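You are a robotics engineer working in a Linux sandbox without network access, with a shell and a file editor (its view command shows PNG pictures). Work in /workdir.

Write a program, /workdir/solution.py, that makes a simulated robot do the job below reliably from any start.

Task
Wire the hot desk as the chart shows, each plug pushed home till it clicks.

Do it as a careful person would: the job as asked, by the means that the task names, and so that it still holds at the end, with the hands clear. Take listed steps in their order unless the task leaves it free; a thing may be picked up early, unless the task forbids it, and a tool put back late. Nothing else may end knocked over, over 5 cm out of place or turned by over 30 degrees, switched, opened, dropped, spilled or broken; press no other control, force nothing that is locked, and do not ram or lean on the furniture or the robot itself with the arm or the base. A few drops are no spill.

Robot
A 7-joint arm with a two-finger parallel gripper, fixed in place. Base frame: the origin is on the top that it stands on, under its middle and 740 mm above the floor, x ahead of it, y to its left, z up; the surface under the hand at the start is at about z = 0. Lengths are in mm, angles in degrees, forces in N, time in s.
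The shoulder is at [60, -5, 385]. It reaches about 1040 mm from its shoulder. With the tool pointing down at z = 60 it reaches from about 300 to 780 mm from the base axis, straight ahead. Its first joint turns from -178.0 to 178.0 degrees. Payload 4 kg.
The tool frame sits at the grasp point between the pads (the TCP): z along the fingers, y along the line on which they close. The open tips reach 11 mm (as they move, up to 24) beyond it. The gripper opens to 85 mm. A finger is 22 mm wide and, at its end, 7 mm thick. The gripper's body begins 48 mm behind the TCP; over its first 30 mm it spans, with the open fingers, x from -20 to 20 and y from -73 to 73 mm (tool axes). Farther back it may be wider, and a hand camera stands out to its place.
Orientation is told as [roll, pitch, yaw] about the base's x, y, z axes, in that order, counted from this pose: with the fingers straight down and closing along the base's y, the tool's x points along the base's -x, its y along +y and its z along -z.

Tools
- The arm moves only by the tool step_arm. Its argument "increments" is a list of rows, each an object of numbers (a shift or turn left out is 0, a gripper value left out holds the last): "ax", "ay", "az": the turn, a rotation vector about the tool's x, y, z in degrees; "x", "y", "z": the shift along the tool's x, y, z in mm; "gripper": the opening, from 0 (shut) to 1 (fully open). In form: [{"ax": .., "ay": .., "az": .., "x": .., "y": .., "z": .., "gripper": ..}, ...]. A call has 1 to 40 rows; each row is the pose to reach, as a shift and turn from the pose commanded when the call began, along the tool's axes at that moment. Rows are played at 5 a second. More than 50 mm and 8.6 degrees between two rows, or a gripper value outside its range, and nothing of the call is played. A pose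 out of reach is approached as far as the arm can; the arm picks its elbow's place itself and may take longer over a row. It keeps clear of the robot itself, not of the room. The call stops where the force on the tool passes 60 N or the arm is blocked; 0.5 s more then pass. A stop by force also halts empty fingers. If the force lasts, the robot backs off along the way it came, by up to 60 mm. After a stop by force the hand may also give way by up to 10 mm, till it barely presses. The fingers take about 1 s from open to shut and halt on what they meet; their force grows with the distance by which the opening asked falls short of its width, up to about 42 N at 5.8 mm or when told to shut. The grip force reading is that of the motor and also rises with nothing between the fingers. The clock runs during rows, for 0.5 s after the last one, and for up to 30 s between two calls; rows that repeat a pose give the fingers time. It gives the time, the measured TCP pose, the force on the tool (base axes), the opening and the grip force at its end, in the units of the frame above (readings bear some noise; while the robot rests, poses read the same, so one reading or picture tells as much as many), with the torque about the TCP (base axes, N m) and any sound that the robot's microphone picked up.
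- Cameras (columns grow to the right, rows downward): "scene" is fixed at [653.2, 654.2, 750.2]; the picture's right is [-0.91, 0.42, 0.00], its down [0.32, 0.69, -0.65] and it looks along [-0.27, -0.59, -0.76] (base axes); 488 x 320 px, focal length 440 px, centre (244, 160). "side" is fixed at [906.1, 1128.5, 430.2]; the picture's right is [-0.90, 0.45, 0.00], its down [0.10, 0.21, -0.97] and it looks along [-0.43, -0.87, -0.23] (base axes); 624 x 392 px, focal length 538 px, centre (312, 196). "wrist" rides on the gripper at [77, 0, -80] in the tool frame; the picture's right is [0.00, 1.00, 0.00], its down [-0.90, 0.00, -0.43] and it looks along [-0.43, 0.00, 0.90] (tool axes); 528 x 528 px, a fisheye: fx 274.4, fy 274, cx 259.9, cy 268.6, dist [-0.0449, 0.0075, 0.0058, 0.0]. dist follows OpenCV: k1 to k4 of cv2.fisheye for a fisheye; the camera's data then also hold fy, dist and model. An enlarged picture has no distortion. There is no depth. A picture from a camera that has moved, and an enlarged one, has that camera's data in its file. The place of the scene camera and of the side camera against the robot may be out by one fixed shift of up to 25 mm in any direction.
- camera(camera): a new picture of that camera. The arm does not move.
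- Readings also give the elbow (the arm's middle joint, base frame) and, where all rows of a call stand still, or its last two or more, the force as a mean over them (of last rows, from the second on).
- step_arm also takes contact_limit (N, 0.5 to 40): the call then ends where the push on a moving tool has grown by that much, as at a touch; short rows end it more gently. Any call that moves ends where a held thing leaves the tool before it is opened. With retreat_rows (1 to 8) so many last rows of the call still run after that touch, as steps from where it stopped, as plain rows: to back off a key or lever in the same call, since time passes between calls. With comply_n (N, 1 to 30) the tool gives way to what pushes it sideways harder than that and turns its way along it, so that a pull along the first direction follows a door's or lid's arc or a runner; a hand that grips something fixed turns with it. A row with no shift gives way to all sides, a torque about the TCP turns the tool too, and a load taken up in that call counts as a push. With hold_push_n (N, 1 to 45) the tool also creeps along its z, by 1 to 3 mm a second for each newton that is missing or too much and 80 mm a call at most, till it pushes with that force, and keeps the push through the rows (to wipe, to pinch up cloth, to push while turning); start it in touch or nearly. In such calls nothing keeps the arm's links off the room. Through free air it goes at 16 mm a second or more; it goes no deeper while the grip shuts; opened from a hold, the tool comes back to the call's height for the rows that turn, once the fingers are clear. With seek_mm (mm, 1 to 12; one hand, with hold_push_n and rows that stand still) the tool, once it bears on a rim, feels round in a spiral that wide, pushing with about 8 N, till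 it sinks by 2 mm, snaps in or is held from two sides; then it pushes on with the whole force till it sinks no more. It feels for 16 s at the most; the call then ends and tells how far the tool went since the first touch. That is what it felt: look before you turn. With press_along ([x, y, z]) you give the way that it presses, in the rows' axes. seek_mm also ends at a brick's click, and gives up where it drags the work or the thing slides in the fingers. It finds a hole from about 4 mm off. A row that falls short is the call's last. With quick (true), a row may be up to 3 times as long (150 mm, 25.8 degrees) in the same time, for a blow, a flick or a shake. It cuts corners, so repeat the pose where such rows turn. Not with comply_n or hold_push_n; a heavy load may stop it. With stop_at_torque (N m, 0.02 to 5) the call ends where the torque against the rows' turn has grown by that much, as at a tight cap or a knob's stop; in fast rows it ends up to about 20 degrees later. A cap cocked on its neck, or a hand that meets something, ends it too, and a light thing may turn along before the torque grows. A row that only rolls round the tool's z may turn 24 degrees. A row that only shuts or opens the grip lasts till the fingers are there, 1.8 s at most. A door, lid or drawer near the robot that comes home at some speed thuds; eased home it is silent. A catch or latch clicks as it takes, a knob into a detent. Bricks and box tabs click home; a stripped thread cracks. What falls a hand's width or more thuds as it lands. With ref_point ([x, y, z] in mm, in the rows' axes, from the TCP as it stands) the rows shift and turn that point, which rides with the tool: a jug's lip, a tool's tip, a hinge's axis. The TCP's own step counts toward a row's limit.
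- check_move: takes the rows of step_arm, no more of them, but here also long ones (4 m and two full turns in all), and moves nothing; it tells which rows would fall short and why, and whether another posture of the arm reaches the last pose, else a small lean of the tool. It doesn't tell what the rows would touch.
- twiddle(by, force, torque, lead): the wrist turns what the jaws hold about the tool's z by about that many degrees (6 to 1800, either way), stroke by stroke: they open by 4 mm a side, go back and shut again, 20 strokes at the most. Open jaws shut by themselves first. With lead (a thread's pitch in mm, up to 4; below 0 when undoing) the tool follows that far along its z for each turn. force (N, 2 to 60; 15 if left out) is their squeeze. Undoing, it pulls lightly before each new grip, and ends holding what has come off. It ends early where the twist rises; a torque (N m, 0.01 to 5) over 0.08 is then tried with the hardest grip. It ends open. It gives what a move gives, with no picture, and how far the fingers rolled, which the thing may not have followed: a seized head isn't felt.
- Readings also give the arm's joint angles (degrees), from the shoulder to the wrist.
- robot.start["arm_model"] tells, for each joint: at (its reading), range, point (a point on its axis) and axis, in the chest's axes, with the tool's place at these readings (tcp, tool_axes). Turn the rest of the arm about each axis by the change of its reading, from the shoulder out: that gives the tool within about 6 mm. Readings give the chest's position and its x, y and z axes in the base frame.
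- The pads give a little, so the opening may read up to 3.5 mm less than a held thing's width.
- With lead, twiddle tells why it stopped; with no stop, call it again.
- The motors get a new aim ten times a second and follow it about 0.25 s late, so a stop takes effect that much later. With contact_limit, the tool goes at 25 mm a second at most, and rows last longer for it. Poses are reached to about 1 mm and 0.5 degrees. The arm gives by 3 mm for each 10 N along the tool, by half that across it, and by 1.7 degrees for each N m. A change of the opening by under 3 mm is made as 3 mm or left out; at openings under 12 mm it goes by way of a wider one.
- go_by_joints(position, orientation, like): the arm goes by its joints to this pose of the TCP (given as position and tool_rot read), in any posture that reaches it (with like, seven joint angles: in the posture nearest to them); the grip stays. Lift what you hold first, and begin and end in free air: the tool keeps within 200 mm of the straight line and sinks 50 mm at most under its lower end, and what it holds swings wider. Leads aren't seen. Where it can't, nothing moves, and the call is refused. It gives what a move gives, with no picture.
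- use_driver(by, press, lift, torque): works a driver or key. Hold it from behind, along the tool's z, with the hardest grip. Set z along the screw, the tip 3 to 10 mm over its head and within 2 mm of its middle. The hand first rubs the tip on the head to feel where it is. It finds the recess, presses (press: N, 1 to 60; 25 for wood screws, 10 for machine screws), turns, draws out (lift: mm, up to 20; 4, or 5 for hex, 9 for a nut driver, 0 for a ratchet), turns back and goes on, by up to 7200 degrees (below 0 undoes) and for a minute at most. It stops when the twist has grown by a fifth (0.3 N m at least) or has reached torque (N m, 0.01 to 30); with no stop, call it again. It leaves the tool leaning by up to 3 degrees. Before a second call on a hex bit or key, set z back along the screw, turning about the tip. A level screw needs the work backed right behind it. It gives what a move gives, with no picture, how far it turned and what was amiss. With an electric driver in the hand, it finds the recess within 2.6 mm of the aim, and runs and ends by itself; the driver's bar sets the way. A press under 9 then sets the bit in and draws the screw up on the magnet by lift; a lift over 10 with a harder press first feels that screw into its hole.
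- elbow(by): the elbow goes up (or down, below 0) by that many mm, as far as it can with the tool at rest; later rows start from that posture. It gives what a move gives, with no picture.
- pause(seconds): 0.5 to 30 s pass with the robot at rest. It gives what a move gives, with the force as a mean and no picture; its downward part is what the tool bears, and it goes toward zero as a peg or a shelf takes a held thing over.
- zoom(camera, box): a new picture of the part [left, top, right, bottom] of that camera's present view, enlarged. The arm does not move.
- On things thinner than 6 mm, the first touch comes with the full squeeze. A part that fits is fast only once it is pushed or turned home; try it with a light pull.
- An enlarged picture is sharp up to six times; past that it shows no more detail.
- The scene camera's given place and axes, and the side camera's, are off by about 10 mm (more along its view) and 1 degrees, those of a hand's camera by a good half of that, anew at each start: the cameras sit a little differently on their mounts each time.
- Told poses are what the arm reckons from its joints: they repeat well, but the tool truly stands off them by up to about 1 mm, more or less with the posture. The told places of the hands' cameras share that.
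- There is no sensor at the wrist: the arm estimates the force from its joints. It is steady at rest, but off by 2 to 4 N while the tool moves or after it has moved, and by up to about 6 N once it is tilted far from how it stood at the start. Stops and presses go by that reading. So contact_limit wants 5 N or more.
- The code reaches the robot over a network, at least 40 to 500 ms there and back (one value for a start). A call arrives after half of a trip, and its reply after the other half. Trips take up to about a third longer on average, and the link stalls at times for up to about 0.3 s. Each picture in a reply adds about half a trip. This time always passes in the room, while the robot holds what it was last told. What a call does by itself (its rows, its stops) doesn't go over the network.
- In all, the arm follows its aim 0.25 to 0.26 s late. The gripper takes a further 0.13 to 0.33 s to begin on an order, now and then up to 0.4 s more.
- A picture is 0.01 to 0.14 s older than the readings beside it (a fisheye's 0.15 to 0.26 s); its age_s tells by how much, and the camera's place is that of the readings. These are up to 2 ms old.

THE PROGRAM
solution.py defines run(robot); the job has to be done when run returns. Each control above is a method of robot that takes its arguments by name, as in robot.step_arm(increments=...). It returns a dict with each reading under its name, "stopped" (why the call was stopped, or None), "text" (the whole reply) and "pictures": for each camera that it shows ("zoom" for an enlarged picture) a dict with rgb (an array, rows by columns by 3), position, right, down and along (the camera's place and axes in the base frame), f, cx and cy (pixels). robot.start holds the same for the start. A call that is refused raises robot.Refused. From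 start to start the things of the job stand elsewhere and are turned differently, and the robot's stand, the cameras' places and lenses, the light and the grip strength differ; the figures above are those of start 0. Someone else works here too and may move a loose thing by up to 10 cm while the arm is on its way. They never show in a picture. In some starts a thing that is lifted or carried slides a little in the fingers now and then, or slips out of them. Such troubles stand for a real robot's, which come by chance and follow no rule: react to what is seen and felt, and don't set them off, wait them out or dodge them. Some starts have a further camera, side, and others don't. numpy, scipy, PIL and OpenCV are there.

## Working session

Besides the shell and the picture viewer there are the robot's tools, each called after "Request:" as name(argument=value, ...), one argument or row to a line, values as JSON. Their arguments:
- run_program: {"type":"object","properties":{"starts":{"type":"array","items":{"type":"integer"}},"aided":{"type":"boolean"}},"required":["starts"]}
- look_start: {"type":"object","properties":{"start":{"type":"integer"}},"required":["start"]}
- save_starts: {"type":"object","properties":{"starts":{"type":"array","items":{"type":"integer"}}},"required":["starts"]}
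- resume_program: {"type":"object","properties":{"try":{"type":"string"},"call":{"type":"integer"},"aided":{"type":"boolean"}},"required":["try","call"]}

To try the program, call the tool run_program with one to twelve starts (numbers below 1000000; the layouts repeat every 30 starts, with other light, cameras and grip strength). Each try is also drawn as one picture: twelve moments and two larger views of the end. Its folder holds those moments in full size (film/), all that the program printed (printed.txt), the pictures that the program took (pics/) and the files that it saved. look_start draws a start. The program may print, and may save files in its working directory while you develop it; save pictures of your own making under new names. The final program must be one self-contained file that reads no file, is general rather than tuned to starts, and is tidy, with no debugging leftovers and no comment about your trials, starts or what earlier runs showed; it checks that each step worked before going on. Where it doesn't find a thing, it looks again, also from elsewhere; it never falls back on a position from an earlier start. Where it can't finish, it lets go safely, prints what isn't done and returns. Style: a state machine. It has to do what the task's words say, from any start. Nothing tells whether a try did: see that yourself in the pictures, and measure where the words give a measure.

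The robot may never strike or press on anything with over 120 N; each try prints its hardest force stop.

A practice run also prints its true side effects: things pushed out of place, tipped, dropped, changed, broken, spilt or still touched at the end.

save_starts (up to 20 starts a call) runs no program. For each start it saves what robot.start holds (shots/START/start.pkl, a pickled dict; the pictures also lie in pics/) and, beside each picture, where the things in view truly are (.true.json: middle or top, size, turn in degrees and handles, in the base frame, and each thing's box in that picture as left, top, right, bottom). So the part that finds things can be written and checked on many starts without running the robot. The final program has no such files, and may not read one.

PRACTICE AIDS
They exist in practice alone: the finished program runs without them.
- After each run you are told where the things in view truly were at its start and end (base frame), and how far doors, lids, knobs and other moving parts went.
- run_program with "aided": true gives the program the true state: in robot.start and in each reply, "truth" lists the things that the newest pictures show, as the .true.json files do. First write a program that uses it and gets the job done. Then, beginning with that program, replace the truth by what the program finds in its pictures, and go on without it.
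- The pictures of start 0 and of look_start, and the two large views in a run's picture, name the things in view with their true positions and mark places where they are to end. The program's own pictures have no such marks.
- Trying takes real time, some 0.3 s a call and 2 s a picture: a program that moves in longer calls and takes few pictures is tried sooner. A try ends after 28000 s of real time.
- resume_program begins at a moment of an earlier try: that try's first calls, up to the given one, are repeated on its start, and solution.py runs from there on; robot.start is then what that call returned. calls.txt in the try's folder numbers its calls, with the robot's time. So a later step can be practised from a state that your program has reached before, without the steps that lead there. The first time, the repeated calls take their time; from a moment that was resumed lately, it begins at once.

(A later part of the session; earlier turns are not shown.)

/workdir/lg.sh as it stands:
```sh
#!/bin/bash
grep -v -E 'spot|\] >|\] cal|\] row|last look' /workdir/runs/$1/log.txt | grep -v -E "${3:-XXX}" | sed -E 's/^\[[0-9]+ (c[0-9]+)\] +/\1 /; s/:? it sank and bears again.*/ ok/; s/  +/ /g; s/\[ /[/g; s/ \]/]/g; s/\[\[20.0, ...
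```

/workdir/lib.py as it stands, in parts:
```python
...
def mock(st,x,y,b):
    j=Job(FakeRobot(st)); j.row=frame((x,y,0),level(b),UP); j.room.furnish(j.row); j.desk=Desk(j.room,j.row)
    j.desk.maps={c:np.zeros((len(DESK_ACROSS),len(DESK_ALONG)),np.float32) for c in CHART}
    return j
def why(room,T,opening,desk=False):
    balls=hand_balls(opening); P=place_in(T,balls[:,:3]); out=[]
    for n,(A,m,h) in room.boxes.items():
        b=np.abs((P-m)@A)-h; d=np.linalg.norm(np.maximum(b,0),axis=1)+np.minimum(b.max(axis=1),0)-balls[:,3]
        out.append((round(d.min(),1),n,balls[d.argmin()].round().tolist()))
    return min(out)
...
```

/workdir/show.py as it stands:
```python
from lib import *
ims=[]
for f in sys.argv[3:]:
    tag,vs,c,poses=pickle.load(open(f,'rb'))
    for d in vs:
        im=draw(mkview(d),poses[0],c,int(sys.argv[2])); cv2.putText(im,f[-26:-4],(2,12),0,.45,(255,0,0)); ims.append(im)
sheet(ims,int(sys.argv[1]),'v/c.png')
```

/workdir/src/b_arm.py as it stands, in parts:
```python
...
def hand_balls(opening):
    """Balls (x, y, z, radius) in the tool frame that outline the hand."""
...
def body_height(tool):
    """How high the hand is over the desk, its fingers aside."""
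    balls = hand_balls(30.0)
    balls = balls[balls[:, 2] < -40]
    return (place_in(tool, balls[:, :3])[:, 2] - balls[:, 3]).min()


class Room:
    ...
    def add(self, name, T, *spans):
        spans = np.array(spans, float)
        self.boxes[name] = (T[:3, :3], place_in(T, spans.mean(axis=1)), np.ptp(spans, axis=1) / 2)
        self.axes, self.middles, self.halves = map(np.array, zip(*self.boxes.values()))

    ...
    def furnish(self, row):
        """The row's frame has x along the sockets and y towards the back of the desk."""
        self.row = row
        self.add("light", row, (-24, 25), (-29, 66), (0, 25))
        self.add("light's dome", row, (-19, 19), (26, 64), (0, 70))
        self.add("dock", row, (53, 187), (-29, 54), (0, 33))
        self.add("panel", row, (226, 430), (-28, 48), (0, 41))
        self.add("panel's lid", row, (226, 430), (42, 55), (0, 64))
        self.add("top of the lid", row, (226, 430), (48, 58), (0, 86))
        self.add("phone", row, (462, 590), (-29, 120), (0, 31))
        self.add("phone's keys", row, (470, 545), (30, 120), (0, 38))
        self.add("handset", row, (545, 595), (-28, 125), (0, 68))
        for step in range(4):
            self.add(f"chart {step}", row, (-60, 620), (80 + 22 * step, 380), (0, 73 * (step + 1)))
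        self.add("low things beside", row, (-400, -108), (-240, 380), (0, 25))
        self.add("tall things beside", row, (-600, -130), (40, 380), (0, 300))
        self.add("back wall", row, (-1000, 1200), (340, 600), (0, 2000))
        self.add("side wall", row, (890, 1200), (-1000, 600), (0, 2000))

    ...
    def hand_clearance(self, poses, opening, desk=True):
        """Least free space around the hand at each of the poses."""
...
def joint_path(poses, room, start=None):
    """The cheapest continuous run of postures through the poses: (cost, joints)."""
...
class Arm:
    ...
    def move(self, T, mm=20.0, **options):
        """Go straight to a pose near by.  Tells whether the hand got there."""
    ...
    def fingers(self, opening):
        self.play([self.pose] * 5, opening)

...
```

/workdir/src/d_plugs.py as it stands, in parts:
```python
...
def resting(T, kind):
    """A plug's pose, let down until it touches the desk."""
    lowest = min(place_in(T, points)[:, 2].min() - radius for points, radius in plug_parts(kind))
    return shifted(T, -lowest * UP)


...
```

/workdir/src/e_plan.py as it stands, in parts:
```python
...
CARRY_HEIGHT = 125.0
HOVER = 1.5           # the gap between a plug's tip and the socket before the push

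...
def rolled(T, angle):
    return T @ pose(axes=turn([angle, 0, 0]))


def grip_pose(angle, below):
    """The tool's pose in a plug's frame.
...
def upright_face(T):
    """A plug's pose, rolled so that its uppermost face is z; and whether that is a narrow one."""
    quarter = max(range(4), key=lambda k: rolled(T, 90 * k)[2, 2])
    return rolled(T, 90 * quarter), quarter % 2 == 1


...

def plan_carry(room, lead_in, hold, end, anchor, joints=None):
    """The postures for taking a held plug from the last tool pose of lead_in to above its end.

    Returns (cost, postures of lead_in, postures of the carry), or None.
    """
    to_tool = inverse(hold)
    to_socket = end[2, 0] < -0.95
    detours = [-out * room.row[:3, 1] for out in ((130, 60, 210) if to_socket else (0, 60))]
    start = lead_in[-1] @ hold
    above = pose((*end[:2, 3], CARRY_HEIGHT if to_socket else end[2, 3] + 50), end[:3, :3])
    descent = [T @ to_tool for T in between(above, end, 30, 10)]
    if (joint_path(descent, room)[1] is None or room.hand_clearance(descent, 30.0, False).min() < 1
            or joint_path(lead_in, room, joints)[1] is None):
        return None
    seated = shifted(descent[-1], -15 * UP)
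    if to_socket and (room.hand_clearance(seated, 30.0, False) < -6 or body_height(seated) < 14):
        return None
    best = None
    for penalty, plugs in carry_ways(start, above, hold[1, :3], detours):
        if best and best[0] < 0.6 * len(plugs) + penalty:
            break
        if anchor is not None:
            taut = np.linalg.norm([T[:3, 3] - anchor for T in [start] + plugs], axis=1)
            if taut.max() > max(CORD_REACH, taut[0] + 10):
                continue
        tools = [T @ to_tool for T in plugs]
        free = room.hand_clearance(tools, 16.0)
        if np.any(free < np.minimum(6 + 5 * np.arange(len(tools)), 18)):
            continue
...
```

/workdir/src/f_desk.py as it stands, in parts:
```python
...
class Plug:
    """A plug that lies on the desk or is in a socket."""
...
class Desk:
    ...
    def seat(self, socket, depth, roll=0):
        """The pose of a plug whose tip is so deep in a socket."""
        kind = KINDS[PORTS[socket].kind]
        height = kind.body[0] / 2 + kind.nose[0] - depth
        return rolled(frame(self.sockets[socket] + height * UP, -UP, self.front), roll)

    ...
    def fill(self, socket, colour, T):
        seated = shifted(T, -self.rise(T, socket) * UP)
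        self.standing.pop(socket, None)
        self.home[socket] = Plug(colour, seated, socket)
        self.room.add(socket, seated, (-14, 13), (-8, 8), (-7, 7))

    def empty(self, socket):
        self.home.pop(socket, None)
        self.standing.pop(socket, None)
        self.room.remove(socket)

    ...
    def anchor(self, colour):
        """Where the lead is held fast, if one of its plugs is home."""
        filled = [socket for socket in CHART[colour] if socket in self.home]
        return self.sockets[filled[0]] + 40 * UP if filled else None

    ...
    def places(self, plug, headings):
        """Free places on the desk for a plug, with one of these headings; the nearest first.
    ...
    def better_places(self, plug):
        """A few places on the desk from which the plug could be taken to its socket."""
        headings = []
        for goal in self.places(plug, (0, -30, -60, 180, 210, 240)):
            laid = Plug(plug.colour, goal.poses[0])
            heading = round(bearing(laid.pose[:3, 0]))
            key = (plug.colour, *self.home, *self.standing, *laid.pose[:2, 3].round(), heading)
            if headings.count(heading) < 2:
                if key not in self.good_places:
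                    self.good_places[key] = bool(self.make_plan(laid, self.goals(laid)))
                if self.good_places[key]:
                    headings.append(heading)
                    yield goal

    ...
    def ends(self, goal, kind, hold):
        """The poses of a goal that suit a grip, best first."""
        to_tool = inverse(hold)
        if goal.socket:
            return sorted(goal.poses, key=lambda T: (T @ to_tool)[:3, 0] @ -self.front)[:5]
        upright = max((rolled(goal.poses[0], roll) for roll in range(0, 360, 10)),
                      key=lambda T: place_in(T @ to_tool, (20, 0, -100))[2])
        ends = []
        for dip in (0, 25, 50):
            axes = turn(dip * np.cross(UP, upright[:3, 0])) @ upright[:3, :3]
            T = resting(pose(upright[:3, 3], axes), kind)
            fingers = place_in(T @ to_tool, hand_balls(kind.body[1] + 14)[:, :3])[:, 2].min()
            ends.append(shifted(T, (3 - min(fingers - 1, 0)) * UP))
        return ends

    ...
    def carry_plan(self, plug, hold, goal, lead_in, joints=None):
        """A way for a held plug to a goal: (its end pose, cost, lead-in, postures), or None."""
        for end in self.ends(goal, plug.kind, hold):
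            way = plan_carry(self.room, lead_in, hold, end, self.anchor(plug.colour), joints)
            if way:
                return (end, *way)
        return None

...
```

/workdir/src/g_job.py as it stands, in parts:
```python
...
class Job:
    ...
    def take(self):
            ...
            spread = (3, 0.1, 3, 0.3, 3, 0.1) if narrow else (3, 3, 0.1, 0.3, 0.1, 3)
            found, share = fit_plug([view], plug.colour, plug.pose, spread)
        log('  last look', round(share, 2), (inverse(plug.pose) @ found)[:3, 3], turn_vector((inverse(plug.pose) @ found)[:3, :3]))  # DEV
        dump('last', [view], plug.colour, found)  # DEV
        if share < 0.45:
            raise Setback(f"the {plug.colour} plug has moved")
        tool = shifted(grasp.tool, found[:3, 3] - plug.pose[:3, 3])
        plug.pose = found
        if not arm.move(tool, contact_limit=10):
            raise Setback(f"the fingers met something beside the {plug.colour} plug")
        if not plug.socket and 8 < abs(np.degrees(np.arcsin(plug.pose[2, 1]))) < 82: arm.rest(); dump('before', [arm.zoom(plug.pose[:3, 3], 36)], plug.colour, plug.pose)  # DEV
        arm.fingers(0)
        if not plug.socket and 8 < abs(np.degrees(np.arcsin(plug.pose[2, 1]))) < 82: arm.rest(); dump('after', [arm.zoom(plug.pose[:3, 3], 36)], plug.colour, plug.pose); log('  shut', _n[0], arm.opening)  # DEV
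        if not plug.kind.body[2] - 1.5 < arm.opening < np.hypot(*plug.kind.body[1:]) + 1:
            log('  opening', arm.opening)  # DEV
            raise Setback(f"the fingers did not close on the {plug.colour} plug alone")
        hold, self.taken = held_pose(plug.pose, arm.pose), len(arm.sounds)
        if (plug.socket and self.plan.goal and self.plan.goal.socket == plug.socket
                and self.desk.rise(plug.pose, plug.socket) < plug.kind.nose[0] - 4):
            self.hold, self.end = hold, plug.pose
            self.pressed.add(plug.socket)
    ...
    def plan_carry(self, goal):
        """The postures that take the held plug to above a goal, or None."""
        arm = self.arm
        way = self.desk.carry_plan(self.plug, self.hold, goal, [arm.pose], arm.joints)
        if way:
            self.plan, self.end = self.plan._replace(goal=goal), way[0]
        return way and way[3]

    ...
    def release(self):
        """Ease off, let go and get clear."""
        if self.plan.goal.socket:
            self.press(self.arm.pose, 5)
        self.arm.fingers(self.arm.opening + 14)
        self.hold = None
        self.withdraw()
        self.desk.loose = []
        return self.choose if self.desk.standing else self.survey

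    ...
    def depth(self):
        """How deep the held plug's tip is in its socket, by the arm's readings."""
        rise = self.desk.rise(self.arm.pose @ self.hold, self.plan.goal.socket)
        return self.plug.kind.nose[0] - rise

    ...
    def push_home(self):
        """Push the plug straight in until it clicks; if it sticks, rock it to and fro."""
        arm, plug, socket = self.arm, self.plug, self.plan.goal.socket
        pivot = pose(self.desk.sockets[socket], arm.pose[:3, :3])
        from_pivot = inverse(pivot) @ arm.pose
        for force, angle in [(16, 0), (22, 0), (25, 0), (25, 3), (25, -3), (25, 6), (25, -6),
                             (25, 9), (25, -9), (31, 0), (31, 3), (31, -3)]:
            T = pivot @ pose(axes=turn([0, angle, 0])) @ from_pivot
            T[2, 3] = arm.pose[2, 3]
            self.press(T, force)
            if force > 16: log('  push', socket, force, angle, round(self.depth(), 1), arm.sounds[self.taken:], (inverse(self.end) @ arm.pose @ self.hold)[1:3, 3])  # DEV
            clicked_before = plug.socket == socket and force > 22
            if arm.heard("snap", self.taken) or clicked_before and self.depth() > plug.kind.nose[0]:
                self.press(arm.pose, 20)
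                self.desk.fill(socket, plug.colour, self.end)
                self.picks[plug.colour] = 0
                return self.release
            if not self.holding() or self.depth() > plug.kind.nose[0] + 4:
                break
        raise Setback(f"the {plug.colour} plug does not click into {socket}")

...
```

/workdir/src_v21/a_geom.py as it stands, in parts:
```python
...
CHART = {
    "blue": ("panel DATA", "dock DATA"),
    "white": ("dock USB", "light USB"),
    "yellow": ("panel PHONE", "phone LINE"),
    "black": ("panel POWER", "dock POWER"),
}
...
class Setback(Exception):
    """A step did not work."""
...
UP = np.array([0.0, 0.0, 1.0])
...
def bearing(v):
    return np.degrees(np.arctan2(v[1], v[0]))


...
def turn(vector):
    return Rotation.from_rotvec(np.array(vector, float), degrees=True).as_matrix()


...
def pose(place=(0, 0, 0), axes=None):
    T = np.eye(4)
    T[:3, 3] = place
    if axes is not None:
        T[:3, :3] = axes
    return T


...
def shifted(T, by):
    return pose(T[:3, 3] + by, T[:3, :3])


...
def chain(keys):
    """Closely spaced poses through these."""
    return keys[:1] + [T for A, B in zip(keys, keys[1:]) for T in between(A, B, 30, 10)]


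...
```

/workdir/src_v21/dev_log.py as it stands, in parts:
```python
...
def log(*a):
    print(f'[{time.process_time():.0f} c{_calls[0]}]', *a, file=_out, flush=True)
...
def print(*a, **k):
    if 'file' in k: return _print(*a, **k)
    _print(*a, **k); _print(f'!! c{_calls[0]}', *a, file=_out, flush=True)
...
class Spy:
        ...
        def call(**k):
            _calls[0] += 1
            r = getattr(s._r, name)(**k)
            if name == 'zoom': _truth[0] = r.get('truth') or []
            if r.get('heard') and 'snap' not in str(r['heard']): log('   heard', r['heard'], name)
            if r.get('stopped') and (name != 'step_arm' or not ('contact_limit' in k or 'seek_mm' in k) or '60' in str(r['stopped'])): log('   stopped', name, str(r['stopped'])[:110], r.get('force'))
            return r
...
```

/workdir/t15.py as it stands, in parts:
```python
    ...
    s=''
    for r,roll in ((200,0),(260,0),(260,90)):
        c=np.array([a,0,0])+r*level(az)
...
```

```bash
cd /workdir; ./lg.sh 023_start104 140 'seen|push .*22 0|c[0-9]+\]   light [a-z]+ (DATA|POWER|PHONE|LINE|SPARE) [4-9]' | head -150
```

```text
c44 drift [0.3 0.9 0.2] looks 7 miss 0.0 0.1 row [284.5 384.9 0.6] 0.0
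c64 inspect yellow 0.9 [496.3 -132.9 6.0] -1 [-0.4 0.9] 
c64 plan ('panel SPARE', False) [0.8 -0.0 -0.5]
c80 hold 14.8 0.7 0.5 1 
c91 hold 15.2 0.6 0.0 0 
c94 parked 8.3
c105 inspect yellow panel SPARE 1.0 [399.9 0.4 58.1] -76 [-89.0 0.2] 
c105 plan ('phone LINE', True) [0.5 -0.0 -0.8]
c120 heard thud step_arm
!! c121 take: the yellow plug has slipped out
c150 inspect yellow 0.7 [123.2 -107.2 7.1] -142 [-1.4 -88.5] [[20.0, 20.0], [20.0, 5.5]]
c150 plan ('panel DATA', False) [-0.5 -0.4 -0.7]
!! c163 take: the fingers met something beside the yellow plug
c193 inspect yellow 0.9 [123.0 -108.0 7.1] -142 [-1.2 88.4] [[20.0, 9.5], [20.0, 6.0]]
c193 plan ('panel DATA', False) [-0.5 -0.4 -0.7]
c215 hold 12.8 0.6 0.6 0 
c226 hold 12.8 0.6 -0.0 0 
c229 parked 8.0
c239 inspect yellow panel DATA 1.0 [300.3 0.0 57.9] 26 [-89.4 -0.5] 
c239 plan ('phone LINE', True) [0.5 0 -0.8]
c252 hold 12.8 0.7 -0.2 0 
c259 hold 12.8 0.7 -0.4 0 
c283 no plan direct_plan yellow [450 -34.] -173
c296 inspect yellow 0.7 [449.8 -34.7 6.2] -66 [-0.0 -4.6] [[2.5, 20.0], [2.5, 20.0]]
c296 plan (None, False) [0.7 -0.1 -0.6]
!! c311 take: the yellow plug does not come up
c329 no plan direct_plan yellow [450 -34.] -173
c342 inspect yellow 0.7 [449.9 -34.8 6.2] -66 [-0.0 -4.5] [[2.5, 20.0], [2.5, 20.0]]
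c342 plan (None, False) [0.7 -0.1 -0.6]
c358 opening 10.8
!! c358 take: the fingers did not close on the yellow plug alone
c360 withdraw off [-6.8 4.3 -8.1] None [0 -0.2 0.]
c383 drag touch yellow 17.5 [-1.7 -2.2 -0.4]
c384 dragged 6.0 [-2.1 0.6 3.6]
c402 no plan direct_plan yellow [450 -50.] -68
c415 inspect black 0.9 [534.9 -87.1 5.5] 5 [-0.8 0.6] 
c415 plan ('panel POWER', True) [0.8 0.0 -0.5]
c428 hold 12.0 0.8 0.5 0 
c439 hold 12.0 0.6 3.0 0 
c474 inspect black 0.9 [56.6 -92.2 5.5] -160 [-0.7 0.3] 
c474 plan ('dock POWER', True) [-0.6 -0.2 -0.6]
c490 hold 12.0 0.5 0.1 0 
c499 hold 12.0 0.6 -0.5 0 
c524 no plan direct_plan yellow [450 -50.] -68
c532 inspect yellow 0.8 [450.5 -48.9 5.9] -65 [-0.3 -0.2] [[2.5, 20.0], [2.5, 20.0]]
c532 plan (None, False) [0.1 0.1 -0.9]
c547 hold 16.0 0.5 -0.4 81 
c560 no plan direct_plan yellow [328 -118.] -105
c573 inspect yellow 0.9 [328.3 -118.7 6.0] -108 [-0.7 -0.0] 
c573 plan (None, False) [-0.0 -0.0 -1.]
c584 hold 14.8 0.6 -0.5 0 
c603 inspect yellow 0.9 [309.0 -150.1 6.1] -104 [-0.4 1.7] 
c603 plan ('panel PHONE', True) [-0.1 -0.5 -0.8]
c618 hold 14.8 0.7 -0.1 0 
c627 hold 14.8 0.6 -0.6 0 
c635 withdraw off [-0.2 0.7 -5.8] None [-0.4 -4.3 -5.]
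c650 inspect white 0.9 [462.9 -177.5 4.5] 11 [-0.4 0.9] 
c650 plan ('dock USB', True) [0.8 0.1 -0.5]
c663 hold 16.0 0.6 0.2 0 
c676 hold 16.0 0.7 -0.4 0 
c678 light dock USB 5.0 [0.2 0.1]
c711 inspect white 0.9 [138.5 -252.3 7.4] -100 [0.1 -88.6] 
c711 plan (None, False) [-0.0 -0.0 -1.]
c728 hold 10.0 0.8 0.1 0 
c759 inspect white 0.9 [165.7 -289.0 7.7] -84 [1.7 87.8] 
c759 plan (None, False) [0.0 -0.1 -0.9]
c775 hold 10.0 0.7 -0.3 0 
c807 inspect white 0.8 [217.8 -227.7 7.4] -71 [-0.0 88.0] 
c807 plan (None, False) [0.0 -0.0 -1.]
c823 hold 10.0 0.7 0.2 0 
c853 inspect white 0.9 [166.4 -230.8 7.4] -96 [-0.0 89.1] 
c853 plan (None, False) [-0.0 -0.0 -1.]
c869 hold 10.0 0.7 0.0 0 
c900 inspect white 0.9 [165 -291.0 7.4] -89 [-0.0 89.0] 
c900 plan (None, False) [0 -0.0 -1.]
c916 hold 10.0 0.8 0.3 0 
c947 inspect white 0.9 [166.8 -232.1 7.4] -97 [-0.0 89.4] 
c947 plan (None, False) [-0.0 -0.0 -1.]
c963 hold 10.0 0.7 0.1 0 
c983 astray white
c987 inspect white dock USB 0.9 [165.3 -0.2 44.6] 120 [-89.3 -0.3] 
c987 plan HOIST [-0.0 0.5 -0.8]
c1000 heard pop step_arm
c1012 heard thud step_arm
c1041 inspect white 0.9 [226.8 -71.6 6.5] 157 [-0.1 -26.1] 
c1041 plan ('light USB', True) [-0.6 0.4 -0.6]
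c1058 shut 70 18.4
c1061 hold 18.4 0.8 -0.3 -22 
c1079 hold 16.0 0.7 -1.4 22 
c1086 hold 16.0 0.6 -0.2 0 
c1088 light dock USB -0.7 [0.1 -0.7]
c1089 firm -0.8
c1090 seek 3.5 [0.3 -6.4] 
c1093 push dock USB 25 0 6.4 [] [1.5 -9.1]
c1094 push dock USB 25 3 8.0 [] [1.4 -8.4]
c1095 push dock USB 25 -3 11.1 [] [1.2 -0.1]
c1096 push dock USB 25 6 13.6 [] [1.2 -1.3]
!! c1096 push_home: the white plug does not click into dock USB
c1128 inspect white 0.8 [226.1 -108.0 4.5] 87 [0.1 1.7] 
c1128 plan ('dock USB', True) [0.0 0.8 -0.5]
c1143 hold 16.0 0.6 -0.6 0 
c1156 hold 16.0 0.5 -0.0 0 
c1158 light dock USB 5.5 [-0.0 0.3]
c1164 withdraw off [-0.3 0.4 -4.1] None [-0.2 -2.9 -4.6]
c1192 inspect white 0.8 [171.6 -57.7 7.4] 161 [0.1 88.6] [[20.0, 4.0], [20.0, 20.0]]
c1192 plan (None, False) [-0.0 0.0 -1.]
c1206 opening 0.0
!! c1206 take: the fingers did not close on the white plug alone
c1208 withdraw off [-1.8 1.1 -5.2] None [1.2 -0.9 -1.6]
c1223 inspect white 0.9 [189.8 -74 7.3] 92 [-0.3 39.2] 
c1223 plan ('light USB', True) [-0.1 0.8 -0.5]
c1243 shut 83 18.8
c1246 hold 18.8 0.7 0.4 25 
c1259 hold 18.8 0.8 -0.2 0 
c1261 light light USB 5.0 [-0.3 0.2]
c1274 no plan direct_plan blue [150 -40.] 172
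c1286 inspect blue 0.9 [468.6 -272.6 5.9] -41 [-0.4 -0.1] 
c1286 plan ('panel DATA', True) [0.6 -0.5 -0.5]
c1302 hold 14.8 0.6 0.4 1 
c1312 hold 14.8 0.7 -0.3 0 
c1314 light panel DATA -1.0 [6.2 -0.1]
c1315 firm 0.5
c1316 seek 0.8 [7.4 -3.9] 
c1317 firm 0.8
!! c1319 insert: something is in the way above panel DATA
c1334 no plan direct_plan blue [106 -52.] -158
c1346 inspect blue 0.9 [248.5 -110.5 8.3] 145 [-0.6 60.1] 
c1346 plan ('dock DATA', True) [-0.6 0.5 -0.5]
c1362 shut 93 13.2
c1365 hold 13.2 0.6 0.2 0 
c1387 hold 13.2 0.5 -0.6 0 
c1389 light dock DATA -1.8 [0.1 2.8]
c1390 firm -1.6
c1391 seek -1.2 [-1.1 -0.7] 
c1392 firm 0.1
c1396 hold 12.8 0.5 -0.7 0 
c1398 light dock DATA -1.4 [-1.6 3.2]
c1399 firm -0.6
c1400 seek 1.2 [-8.1 1.6] 
c1401 firm 1.3
c1405 hold 12.8 0.5 -0.8 0 
c1411 push dock DATA 25 0 12.4 [] [-0.3 0.4]
c1412 push dock DATA 25 3 14.0 ['snap'] [-1.2 0.1]
c1416 withdraw off [-0.6 -1.4 -3.8] None [1.1 -0.7 -2.4]
c1435 inspect blue 0.9 [138.7 -83.8 8.1] -28 [-6.9 83.0] 
c1435 plan ('panel DATA', True) [0.5 -0.2 -0.8]
c1450 hold 12.8 0.6 0.6 0 
c1462 hold 13.2 0.3 -0.5 0 
!! c1462 insert: the blue plug has shifted far in the fingers
c1496 inspect blue 0.9 [322.0 -94.2 7.4] -68 [-0.7 83.2] 
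```

View /workdir/runs/023_start104/film.png

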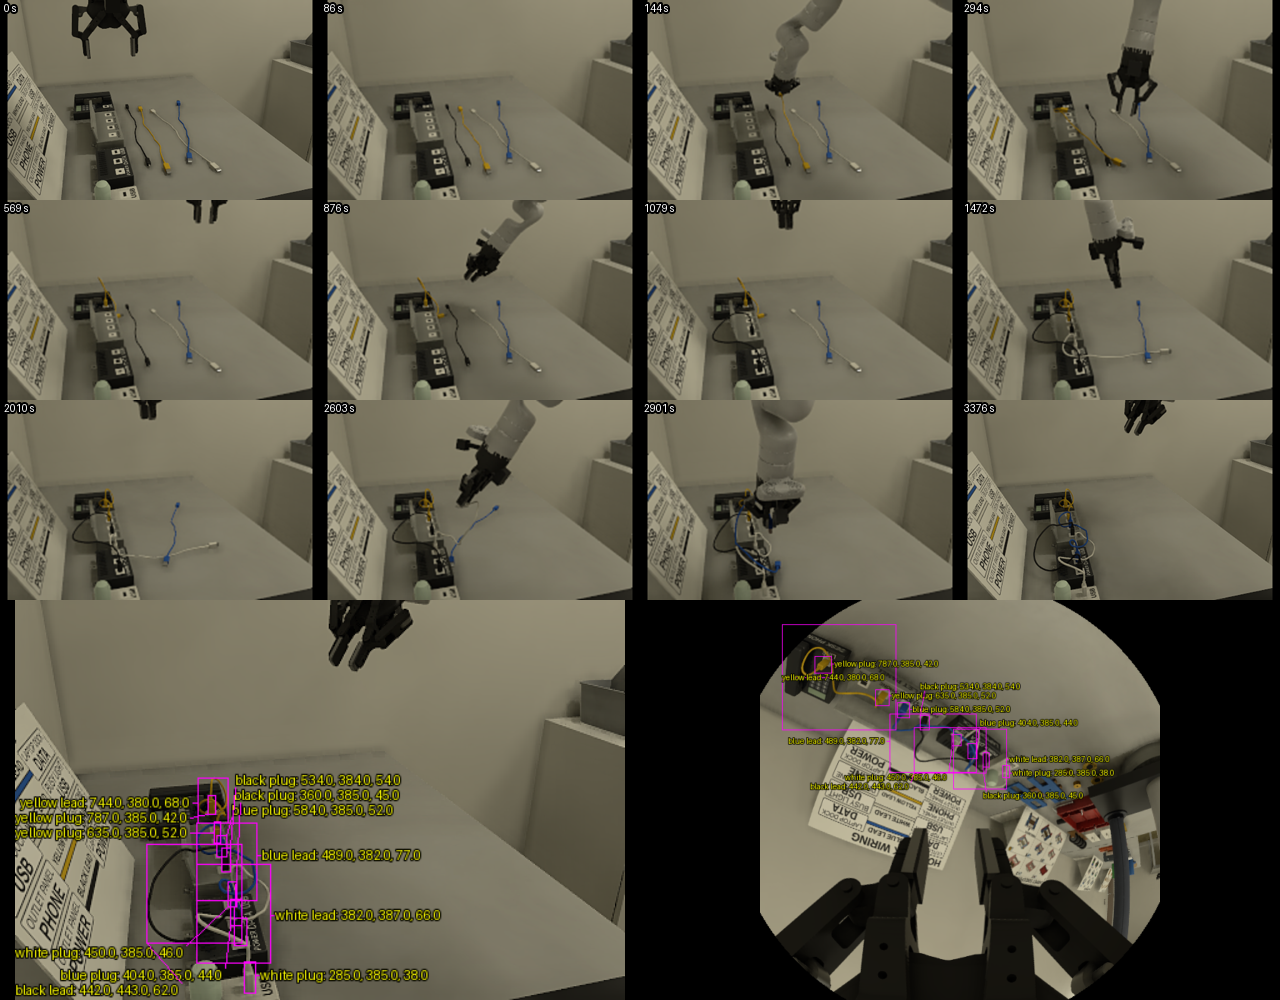

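```bash
cd /workdir && ./lg.sh 023_start109 140 'seen|push .*22 0|c[0-9]+\]   light [a-z]+ (DATA|POWER|PHONE|LINE|SPARE) [4-9]|hold 1[0-9.]+ 0.[5-9][0-9]* -?0.[0-9] -?[01] ' | head -130
```

```text
c49 drift [-0.8 -0.6 0.6] looks 7 miss 0.0 0.1 row [285.9 385.4 0.3] -0.1
c67 inspect yellow 0.9 [577.7 -193.4 6.3] -13 [-0.5 1.0] 
c67 plan ('panel SPARE', False) [0.7 -0.1 -0.5]
c93 parked 8.6
c103 inspect yellow panel SPARE 1.0 [400.0 0.3 59.3] -143 [-89.6 -0.2] 
c103 plan ('phone LINE', True) [0.5 -0 -0.8]
c117 stopped step_arm stopped in row 5: the held thing left the tool; the commanded pose is now the measured one [0.3, -0.1, 1.8]
c118 stopped step_arm stopped in row 2: the force on the tool passed its limit at 60 N (the readings are from after the stop); the c [1.7, -
!! c119 take: the yellow plug does not come up
c132 inspect yellow panel SPARE 0.1 [399.9 0.2 58.5] 103 [-88.6 -0.2] 
!! c132 inspect: the yellow plug does not show clearly
c157 inspect yellow 0.9 [184.6 -161.2 7.8] -162 [2.8 -86.3] [[15.0, 20.0], [20.0, 20.0]]
c157 plan (None, False) [-0.1 -0.0 -0.9]
c193 inspect yellow 0.9 [160.2 -189.9 7.1] -150 [0.1 89.7] [[20.0, 14.0], [20.0, 20.0]]
c193 plan ('panel DATA', False) [-0.6 -0.3 -0.6]
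c228 parked 8.0
c240 inspect yellow panel DATA 1.0 [299.7 0.0 57.3] -12 [-89.9 -0.0] 
c240 plan ('phone LINE', True) [0.5 -0 -0.8]
c299 inspect yellow 0.9 [436.3 -54.8 10.1] 77 [-12.7 -12.1] [[20.0, 2.5], [20.0, 20.0]]
c299 plan ('panel PHONE', True) [0.2 0.6 -0.7]
c315 shut 22 15.2
c318 hold 15.2 0.3 -1.3 0 
!! c318 take: the yellow plug has shifted far in the fingers
!! c324 carry: the arm was held up on its way (None)
c326 heard pop step_arm
c327 withdraw off [-4 -2.4 -3.4] None [5.2 -0.6 -0.7]
!! c347 The yellow plug has come loose from phone LINE.
c357 inspect yellow phone LINE 1.0 [495.8 -3.6 49.9] 33 [-71.1 -15.3] 
c357 plan ('phone LINE', True) [0.7 0.1 -0.6]
c371 push phone LINE 25 0 6.7 [] [0.5 -0.0]
c372 push phone LINE 25 3 6.7 [] [-0.8 -0.2]
c373 push phone LINE 25 -3 7.4 [] [-0.3 -0.3]
c374 push phone LINE 25 6 8.2 [] [-3.1 -0.4]
c375 push phone LINE 25 -6 8.4 [] [-0.4 -0.0]
c376 push phone LINE 25 9 11.1 [] [-4.1 -0.6]
c377 stopped step_arm stopped in row 9: the force on the tool passed its limit at 60 N (the readings are from after the stop); the c [1.7, -
c377 push phone LINE 25 -9 10.4 [] [-0.2 -0.1]
c378 push phone LINE 31 0 10.8 [] [-1.6 -0.3]
c379 push phone LINE 31 3 12.0 [] [-3.8 -0.0]
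c380 stopped step_arm stopped in row 9: the arm was blocked; the commanded pose is now the measured one [3.4, -0.7, 2.7]
c380 push phone LINE 31 -3 12.8 [] [-2.2 0.2]
!! c380 push_home: the yellow plug does not click into phone LINE
c399 inspect yellow phone LINE 0.1 [495.8 -2.7 51.1] 31 [-71.3 -15.2] 
!! c399 inspect: the yellow plug does not show clearly
c418 inspect yellow 0.9 [280.2 -134.3 7.5] 80 [-6.6 2.1] [[20.0, 2.5], [20.0, 2.5]]
c418 plan ('panel SPARE', False) [0.1 0.7 -0.6]
c431 hold 14.8 0.7 3.7 -1 
!! c444 insert: the yellow plug has slipped out
c472 inspect yellow 0.9 [391.1 -150.8 9.9] 97 [15.8 13.5] 
c472 plan ('panel SPARE', False) [-0.2 0.8 -0.5]
c491 shut 36 15.2
c512 light panel SPARE 0.1 [0.8 -0.4]
c513 firm 0.1
c514 seek 2.4 [-2.1 -1.8] ok
c515 firm 2.6
c521 light panel SPARE 0.3 [0.8 2.5]
c522 firm 0.3
c523 seek 7.2 [-2.0 -1.8] ok
c524 parked 8.7
c527 withdraw off [-0.1 0.2 -4.2] None [1.7 -2.2 -2.1]
c528 no plan direct_plan yellow [398 2.] 6
c533 inspect yellow panel SPARE 1.0 [399.5 0.1 58.2] 6 [-88.4 1.5] 
c533 plan ('phone LINE', True) [0.5 -0.0 -0.8]
c581 astray yellow
c587 inspect yellow phone LINE 1.0 [501.1 0.4 42.5] 33 [-89.8 0.1] 
c587 plan HOIST [0.5 0 -0.8]
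c602 heard pop step_arm
c628 inspect yellow 0.9 [94.3 -168.3 11.3] 96 [-11.7 66.2] 
c628 plan ('panel SPARE', False) [0.0 0.6 -0.7]
c642 shut 49 12.9
c657 light panel SPARE 3.4 [0.7 0.6]
c658 firm 8.1
c659 parked 8.1
c669 inspect yellow panel SPARE 0.9 [398.0 0.4 57.1] 12 [-87.0 -2.9] 
c669 plan ('phone LINE', True) [0.5 0.0 -0.8]
c695 light phone LINE 1.3 [-0.2 0.2]
c696 firm 1.4
c697 seek 7.5 [1.9 -0.1] ok
c700 push phone LINE 25 0 14.4 ['snap'] [0.7 0.3]
c704 withdraw off [-1.6 -0.5 -5.0] None [4.8 -0.4 -1.1]
c710 no plan direct_plan yellow [390 -84.] 150
c718 inspect yellow 0.8 [385.1 -80.5 7.7] 145 [-8.2 -1.3] [[5.5, 2.5], [20.0, 2.5]]
c718 plan (None, False) [0.0 -0.0 -1.]
c734 hold 16.0 0.4 -4.6 83 
c747 no plan direct_plan yellow [312 -114.] -128
c759 inspect yellow 0.8 [310.1 -113.6 7.2] -131 [0.3 89.4] [[20.0, 5.5], [20.0, 20.0]]
c759 plan (None, False) [-0.0 -0.0 -1.]
c783 no plan direct_plan yellow [326 -136.] -128
c790 inspect yellow 0.9 [325.4 -138.2 7.2] -130 [0.2 88.9] 
c790 plan (None, False) [-0.0 -0.0 -1.]
c815 no plan direct_plan yellow [324 -142.] -128
c822 inspect yellow 0.9 [324.2 -143.2 7.2] -131 [0.2 89.0] 
c822 plan (None, False) [-0.0 -0.0 -1.]
c860 drag touch yellow 16.4 [2.4 -0.3 -0.1]
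c861 dragged 8.4 [2.6 -2.7 -3.2]
c870 no plan direct_plan yellow [304 -144.] -128
c877 inspect yellow 0.8 [303.9 -145.5 7.2] -128 [0.1 -88.8] 
c877 plan (None, False) [-0.0 -0.0 -1.]
c917 inspect yellow phone LINE 1.0 [500.5 0.4 42.9] 11 [-87.7 -2.1] 
c917 plan HOIST [0.5 0.0 -0.8]
c932 heard pop step_arm
c960 inspect yellow 0.9 [353.5 -176.7 7.1] -55 [0.0 89.9] 
c960 plan ('panel SPARE', False) [0.4 -0.6 -0.5]
c977 hold 13.3 0.6 15.6 0 
!! c977 take: the yellow plug has shifted far in the fingers
c1002 inspect yellow 0.8 [403.4 -146.6 7.1] -42 [0.0 89.8] 
c1002 plan ('panel SPARE', False) [0.6 -0.5 -0.5]
c1019 hold 13.3 0.7 7.3 0 
!! c1019 take: the yellow plug has shifted far in the fingers
c1030 no plan direct_plan yellow [120 -176.] 53
c1042 inspect yellow 0.9 [392.6 -178.5 7.2] -14 [-0.0 89.1] 
c1042 plan ('panel DATA', False) [0.7 -0.1 -0.6]
c1057 hold 13.3 0.5 3.2 0 
c1072 light panel DATA 1.4 [-0.7 0.8]
c1073 firm 1.4
c1074 seek 7.1 [-3.4 1.2] ok
c1076 parked 7.5
c1089 inspect yellow panel DATA 0.9 [301.4 -0.2 59.1] 167 [-84.1 5.7] 
c1089 plan ('phone LINE', True) [0.5 0.0 -0.8]
c1127 no plan direct_plan yellow [366 -94.] 135
c1135 inspect yellow 0.9 [364.3 -95.2 16.5] 133 [-26.0 58.9] [[20.0, 5.5], [20.0, 20.0]]
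c1135 plan ('panel PHONE', True) [-0.2 0.4 -0.8]
c1151 shut 90 13.3
c1190 inspect black 0.9 [460.9 -93.4 5.6] -7 [-0.1 0.0] 
c1190 plan ('panel POWER', True) [0.8 -0.1 -0.5]
c1243 inspect black 0.9 [62.4 -109.1 6.2] -151 [-0.7 7.2] [[8.0, 20.0], [20.0, 20.0]]
c1243 plan ('dock POWER', True) [-0.6 -0.4 -0.6]
c1298 inspect white 0.9 [-11.4 -117.0 5.0] 172 [-0.2 -3.5] 
c1298 plan ('light USB', True) [-0.8 0.1 -0.5]
c1310 hold 16.0 0.7 1.3 0 
```

```bash
cd /workdir && cat > t21.py <<'E'
from lib import *
for L,(st,x,y,b) in {'A':(0,707,233.4,225),'B':(21,285,385,0),'C':(12,636.3,162.7,225)}.items():
  for full in (0,1):
    for sock in CHART['white']:
      j=mock(st,x,y,b); d=j.desk
      for s,c in [(s,c) for c in CHART for s in CHART[c] if s!=sock and (full or c in('yellow','white'))]: d.fill(s,c,d.seat(s,0))
      out=[]
      for roll in (90,-90):
        for angle in (60,55,42,35):
          tool=rolled(d.seat(sock,-1.5),roll)@grip_pose(angle,6.5)
          desc=chain([shifted(tool,80*UP),tool])
          w=why(j.room,tool,30)
          out.append(f"{roll}/{angle}:{'J' if joint_path(desc,j.room)[1] is not None else '-'}{w[0]:.0f}"+(f'({w[1]})' if w[0]<1 else ''))
      print(L,full,sock,*out)
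E
python3 t21.py
```

```text
A 0 dock USB 90/60:J12 90/55:J12 90/42:-11 90/35:--2(tall things beside) -90/60:J12 -90/55:J12 -90/42:J3 -90/35:J-2(top of the lid)
A 0 light USB 90/60:--9(tall things beside) 90/55:--9(tall things beside) 90/42:--9(tall things beside) 90/35:--9(tall things beside) -90/60:J-3(light's dome) -90/55:J-3(light's dome) -90/42:J-3(light's dome) -90/35:J-3(light's dome)
A 1 dock USB 90/60:J12 90/55:J12 90/42:-11 90/35:--2(tall things beside) -90/60:J12 -90/55:J12 -90/42:J3 -90/35:J-2(top of the lid)
A 1 light USB 90/60:--9(tall things beside) 90/55:--9(tall things beside) 90/42:--9(tall things beside) 90/35:--9(tall things beside) -90/60:J-3(light's dome) -90/55:J-3(light's dome) -90/42:J-3(light's dome) -90/35:J-3(light's dome)
B 0 dock USB 90/60:J12 90/55:J12 90/42:J11 90/35:J-2(tall things beside) -90/60:J12 -90/55:J12 -90/42:-3 -90/35:--2(top of the lid)
B 0 light USB 90/60:J-9(tall things beside) 90/55:J-9(tall things beside) 90/42:J-9(tall things beside) 90/35:--9(tall things beside) -90/60:J-3(light's dome) -90/55:J-3(light's dome) -90/42:J-3(light's dome) -90/35:J-3(light's dome)
B 1 dock USB 90/60:J12 90/55:J12 90/42:J11 90/35:J-2(tall things beside) -90/60:J12 -90/55:J12 -90/42:-3 -90/35:--2(top of the lid)
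B 1 light USB 90/60:J-9(tall things beside) 90/55:J-9(tall things beside) 90/42:J-9(tall things beside) 90/35:--9(tall things beside) -90/60:J-3(light's dome) -90/55:J-3(light's dome) -90/42:J-3(light's dome) -90/35:J-3(light's dome)
C 0 dock USB 90/60:J12 90/55:J12 90/42:J11 90/35:--2(tall things beside) -90/60:J12 -90/55:J12 -90/42:J3 -90/35:J-2(top of the lid)
C 0 light USB 90/60:--9(tall things beside) 90/55:--9(tall things beside) 90/42:--9(tall things beside) 90/35:--9(tall things beside) -90/60:J-3(light's dome) -90/55:J-3(light's dome) -90/42:J-3(light's dome) -90/35:J-3(light's dome)
C 1 dock USB 90/60:J12 90/55:J12 90/42:J11 90/35:--2(tall things beside) -90/60:J12 -90/55:J12 -90/42:J3 -90/35:J-2(top of the lid)
C 1 light USB 90/60:--9(tall things beside) 90/55:--9(tall things beside) 90/42:--9(tall things beside) 90/35:--9(tall things beside) -90/60:J-3(light's dome) -90/55:J-3(light's dome) -90/42:J-3(light's dome) -90/35:J-3(light's dome)
```

```bash
cd /workdir && for s in 105 110; do ./lg.sh 023_start$s 140 'seen|push .*22 0|c[0-9]+\]   light [a-z]+ (DATA|POWER|PHONE|LINE|SPARE) [4-9]|hold 1[0-9.]+ 0.[5-9][0-9]* -?0.[0-9] -?[01] |  plan ' | cut -c1-110; done; cat > dn.py <<'E'
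import sys,re,glob
# dn.py RUN call... : dump files of the log lines with these call numbers
r='runs/'+sys.argv[1]; fs=sorted(glob.glob(r+'/d[0-9]*.pkl')); n=0; out=[]
for line in open(r+'/log.txt'):
    m=re.search(r'c(\d+)\]   (inspect|last look|hold|seen|shut) ',line)
    if m:
        k=2 if m[2]=='shut' else 1
        if m[1] in sys.argv[2:]: out+=fs[n:n+k]
        n+=k
print(*out)
E
python3 show.py 6 250 $(python3 dn.py 023_start109 977 1019 1057 318 431 734) $(python3 dn.py 023_start104 1058 1243 1462 547)
```

```text
c49 drift [-0.7 0.5 0.4] looks 7 miss 0.0 0.1 row [286.4 384.6 -0.3] 0.0
c68 inspect yellow 0.9 [575.5 -199.5 6.9] -12 [-0.4 -0.1] 
c94 parked 8.4
c104 inspect yellow panel SPARE 1.0 [399.2 0.7 58.0] -91 [-88.3 -0.0] 
c136 withdraw off [0.2 0.3 -5.8] None [0.4 -0.7 -2.1]
c142 no plan direct_plan yellow [258 -82.] -142
c153 inspect yellow 0.8 [256.7 -83.3 11.2] -142 [-13.8 -12.6] 
c165 shut 12 15.2
c168 hold 15.2 0.7 11.5 0 
!! c168 take: the yellow plug has shifted far in the fingers
c190 inspect yellow 0.9 [237.1 -123.9 7.3] -141 [-2.8 0.7] 
c214 light panel PHONE 0.1 [1.0 0.1]
c215 firm 0.1
c216 seek 3.2 [-1.5 -0.8] ok
c217 firm 8.3
c223 withdraw off [-1.2 0.7 -4.4] None [0 0.8 -3.2]
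c239 inspect black 0.9 [148.9 -70.8 6.5] 170 [-0.5 -1.8] 
c264 hold 12.0 0.8 4.6 0 
c291 inspect black 0.8 [316.2 -95.3 6.5] -33 [-0.6 -2.2] 
c340 inspect white 0.9 [-41.8 -156.3 5.3] 177 [-0.3 -0.2] 
c355 hold 16.1 0.6 1.3 0 
c366 light light USB 5.2 [-1.0 -0.3]
c398 inspect white 0.8 [250.6 -121.3 5.5] -48 [0.4 1.8] 
c426 light dock USB 3.4 [-0.5 -0.5]
c450 inspect blue 0.9 [130.8 -214.4 7.0] 167 [-1.2 -0.5] 
c503 inspect blue 0.9 [354.5 -174.9 6.9] -67 [-0.3 -0.7] 
!! c552 All plugs are home.
c50 drift [0.5 0.6 0.4] looks 7 miss 0.0 0.1 row [285.3 384.6 0.2] 0.0
c70 inspect yellow 0.9 [650.1 -122.2 6.3] 0 [-0.5 -0.0] 
c100 light panel SPARE 0.9 [0.6 -0.3]
c101 firm 6.7
c104 parked 6.9
c115 inspect yellow panel SPARE 1.0 [400.1 0.9 59.7] -105 [-87.5 -0.6] 
c144 withdraw off [-0.5 0.1 -4.2] None [0.4 -1.2 0.]
c150 no plan direct_plan yellow [304 -88.] -135
c163 inspect yellow 0.9 [301.7 -90.3 10.1] -132 [-9.6 77.4] [[20.0, 5.5], [20.0, 20.0]]
c185 shut 12 13.3
c210 inspect yellow 0.9 [242.1 -124.7 6.4] -141 [-0.5 1.1] 
c248 no plan direct_plan black [448 -56.] 7
c258 inspect black 0.9 [49.4 -108.7 5.9] -173 [-0.6 -0.6] 
c295 no plan direct_plan black [358 -56.] -8
c303 inspect black 0.9 [359.0 -55.3 5.9] -5 [-0.9 0.1] 
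c315 opening 0.0
!! c315 take: the fingers did not close on the black plug alone
c323 no plan direct_plan black [380 -68.] 0
c333 inspect black 0.9 [378.5 -68.5 5.8] -4 [-0.2 0.4] 
c367 inspect black 0.9 [349.0 -117.6 5.9] -33 [-0.6 -0.6] 
c416 inspect white 0.9 [454.2 -169.1 4.8] 16 [-0.2 0.5] 
c444 hold 15.9 0.7 1.0 0 
c446 light dock USB 2.7 [0.1 -1.2]
c447 firm 4.8
c472 inspect white 0.9 [104.3 -219.6 4.9] -75 [0.0 1.7] 
c497 light light USB 2.7 [-0.1 -0.2]
c498 firm 5.0
c520 inspect blue 0.9 [147.9 -301.0 6.4] -169 [-0.9 -0.0] 
c568 inspect blue 0.9 [324.4 -181.8 6.4] -67 [-0.6 0.7] 
!! c625 All plugs are home.
```

View /workdir/v/c.png

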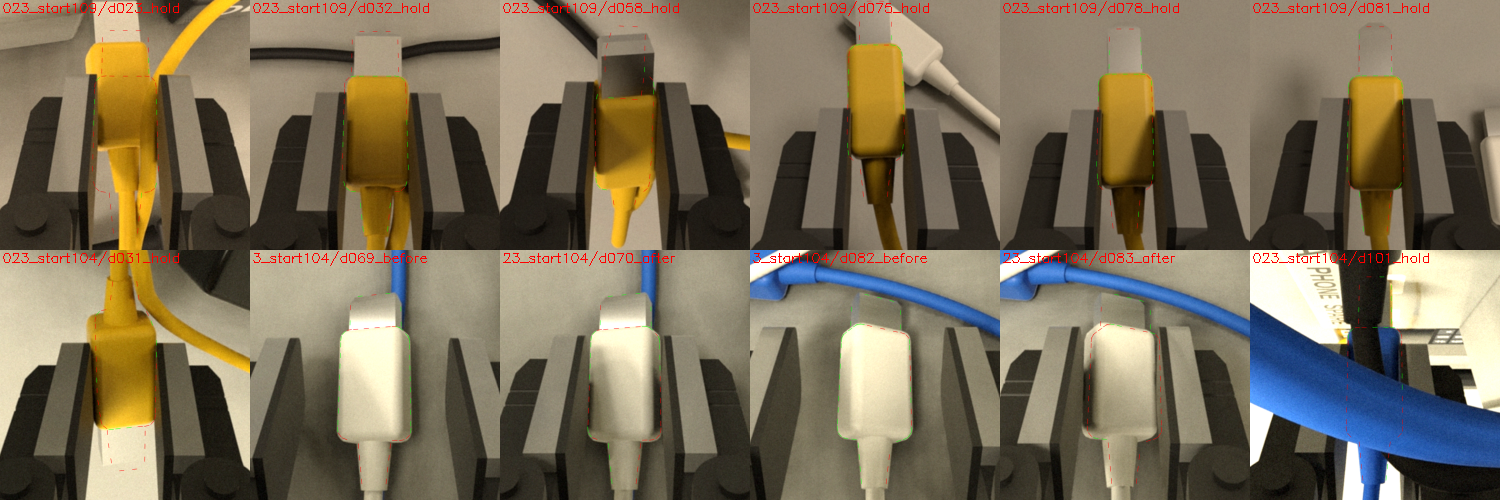

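```bash
cd /workdir && for s in 104 107 109; do grep seen runs/023_start$s/log.txt | tail -9 | awk '{printf "%s %s %s:%s; ", $4,$5,$7,$8} END{print ""}'; done; python3 - <<'E'
def sub(f,a,b):
    s=open(f).read(); assert s.count(a)==1,(f,a,s.count(a)); open(f,'w').write(s.replace(a,b))
sub('src/b_arm.py','''        self.add("light's dome", row, (-19, 19), (26, 64), (0, 70))
''','''        for angle in (0, 45, 90, 135):
            self.add(f"light's dome {angle}", row @ pose((0, 45, 0), turn([0, 0, angle])),
                     (-18, 18), (-7.5, 7.5), (0, 70))
''')
sub('src/e_plan.py','def plan_carry(room, lead_in, hold, end, anchor, joints=None):','def plan_carry(room, lead_in, hold, opening, end, anchor, joints=None):')
sub('src/e_plan.py','''    Returns (cost, postures of lead_in, postures of the carry), or None.
''','''    There the fingers need room for this opening.
    Returns (cost, postures of lead_in, postures of the carry), or None.
''')
sub('src/e_plan.py','''    if (joint_path(descent, room)[1] is None or room.hand_clearance(descent, 30.0, False).min() < 1
            or joint_path(lead_in, room, joints)[1] is None):
        return None
    seated = shifted(descent[-1], -15 * UP)
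    if to_socket and (room.hand_clearance(seated, 30.0, False) < -6 or body_height(seated) < 14):
        return None
''','''    seated = shifted(descent[-1], -15 * UP)
    if to_socket and (room.hand_clearance(seated, opening, False) < -6 or body_height(seated) < 14):
        return None
    if (room.hand_clearance(descent, opening, False).min() < 1
            or joint_path(descent, room)[1] is None or joint_path(lead_in, room, joints)[1] is None):
        return None
''')
sub('src/f_desk.py','''        for end in self.ends(goal, plug.kind, hold):
            way = plan_carry(self.room, lead_in, hold, end, self.anchor(plug.colour), joints)
''','''        opening = np.abs(hold[1, :3]) @ plug.kind.body + RELEASE
        for end in self.ends(goal, plug.kind, hold):
            way = plan_carry(self.room, lead_in, hold, opening, end, self.anchor(plug.colour), joints)
''')
sub('src/f_desk.py','hand_balls(kind.body[1] + 14)','hand_balls(kind.body[1] + RELEASE)')
sub('src/g_job.py','self.arm.fingers(self.arm.opening + 14)','''if self.plan.goal.socket: log('  eased', self.arm.force, round(self.depth(), 1))  # DEV
        self.arm.fingers(self.arm.opening + RELEASE)
        if self.plan.goal.socket: log('  eased, open', self.arm.force, round(self.depth(), 1))  # DEV''')
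sub('src/e_plan.py','''HOVER = 1.5 ''','''RELEASE = 14.0        # how much wider the fingers go to let go
HOVER = 1.5 ''')
sub('src/f_desk.py','''        headings = []
        for goal in self.places(plug, (0, -30, -60, 180, 210, 240)):
            laid = Plug(plug.colour, goal.poses[0])
            heading = round(bearing(laid.pose[:3, 0]))
            key = (plug.colour, *self.home, *self.standing, *laid.pose[:2, 3].round(), heading)
''','''        headings, roll = [], 90 * upright_face(plug.pose)[1]
        for goal in self.places(plug, (0, -30, -60, 180, 210, 240)):
            laid = Plug(plug.colour, resting(rolled(goal.poses[0], roll), plug.kind))
            heading = round(bearing(laid.pose[:3, 0]))
            key = (plug.colour, *self.home, *self.standing, *laid.pose[:2, 3].round(), heading, roll)
''')
sub('src/g_job.py','''            arm.move(tool, contact_limit=10)
            raise Setback(f"the {plug.colour} plug does not come up")
        self.hold = hold
        self.desk.empty(plug.socket)
''','''            if arm.opening > plug.kind.body[2] - 3 and "left the tool" not in str(arm.stopped):
                arm.move(tool, contact_limit=10)
            raise Setback(f"the {plug.colour} plug does not come up")
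        self.hold = hold
        self.desk.empty(plug.socket)
''')
sub('src/g_job.py','''                             (25, 9), (25, -9), (31, 0), (31, 3), (31, -3)]:
            T = pivot @ pose(axes=turn([0, angle, 0])) @ from_pivot
            T[2, 3] = arm.pose[2, 3]
''','''                             (31, 0), (31, 3), (31, -3)]:
            T = pivot @ pose(axes=turn([0, angle, 0])) @ from_pivot
            T[2, 3] = arm.pose[2, 3]
            if angle and self.room.hand_clearance(T, arm.opening) < -2:
                continue
''')
E
sed -i 's/^for colour,anchor in (.*$/for colour,anchor in (("yellow","phone LINE"),("white","dock USB"),("white","light USB")):/; s/((200,0),(260,0),(260,90))/((230,0),(290,0),(230,90),(290,90))/' t15.py; (python3 t15.py A > /tmp/A.txt &  python3 t15.py B > /tmp/B.txt; wait); cat /tmp/A.txt /tmp/B.txt
```

```text
phone LINE 0.94:-0.2; light USB 0.85:-0.0; dock POWER 0.94:-0.6; dock DATA 0.57:0.4; dock USB 0.88:0.9; panel POWER 0.9:-1.5; panel DATA 1.0:0.2; panel PHONE 1.0:0.9; phone LINE 0.94:0.3; 
light USB 0.88:-0.0; dock POWER 0.94:-0.2; dock DATA 1.0:-0.3; dock USB 0.78:-0.3; panel POWER 0.97:-0.2; panel DATA 0.91:0.4; panel PHONE 1.0:-0.1; phone LINE 1.0:0.4; 
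phone LINE 0.15:2.6; light USB 0.94:-0.1; dock POWER 0.9:-1.3; dock DATA 1.0:0.2; dock USB 0.95:0.9; panel POWER 0.97:-1.5; panel DATA 1.0:-0.8; panel PHONE 1.0:0.0; phone LINE 1.0:-0.3; 
A phone LINE   15:DDDD 30:D.D. 45:.... 60:.... 75:D.D. 90:D.D. 105:DDDD 120:DDDD 135:DDDD 150:DDDD 165:....
A dock USB     15:.... 30:DDDD 45:DDDD 60:DDDD 75:DDDD 90:DDDD 105:DDDD 120:DDDD 135:DDDD 150:DD.. 165:D...
A light USB    15:D.D. 30:DDDD 45:DDDD 60:DDDD 75:DDDD 90:DDDD 105:DDDD 120:.... 135:.... 150:.... 165:....
B phone LINE   15:.... 30:.... 45:.... 60:.... 75:.... 90:.... 105:.... 120:.D.. 135:.D.. 150:.D.. 165:....
B dock USB     15:.... 30:DDDD 45:DDDD 60:DDDD 75:DDDD 90:DDDD 105:DDDD 120:DDDD 135:DDDD 150:DDDD 165:D.D.
B light USB    15:D.D. 30:DDDD 45:DDDD 60:DDDD 75:DDDD 90:DDDD 105:DDDD 120:.... 135:.... 150:.... 165:....
```

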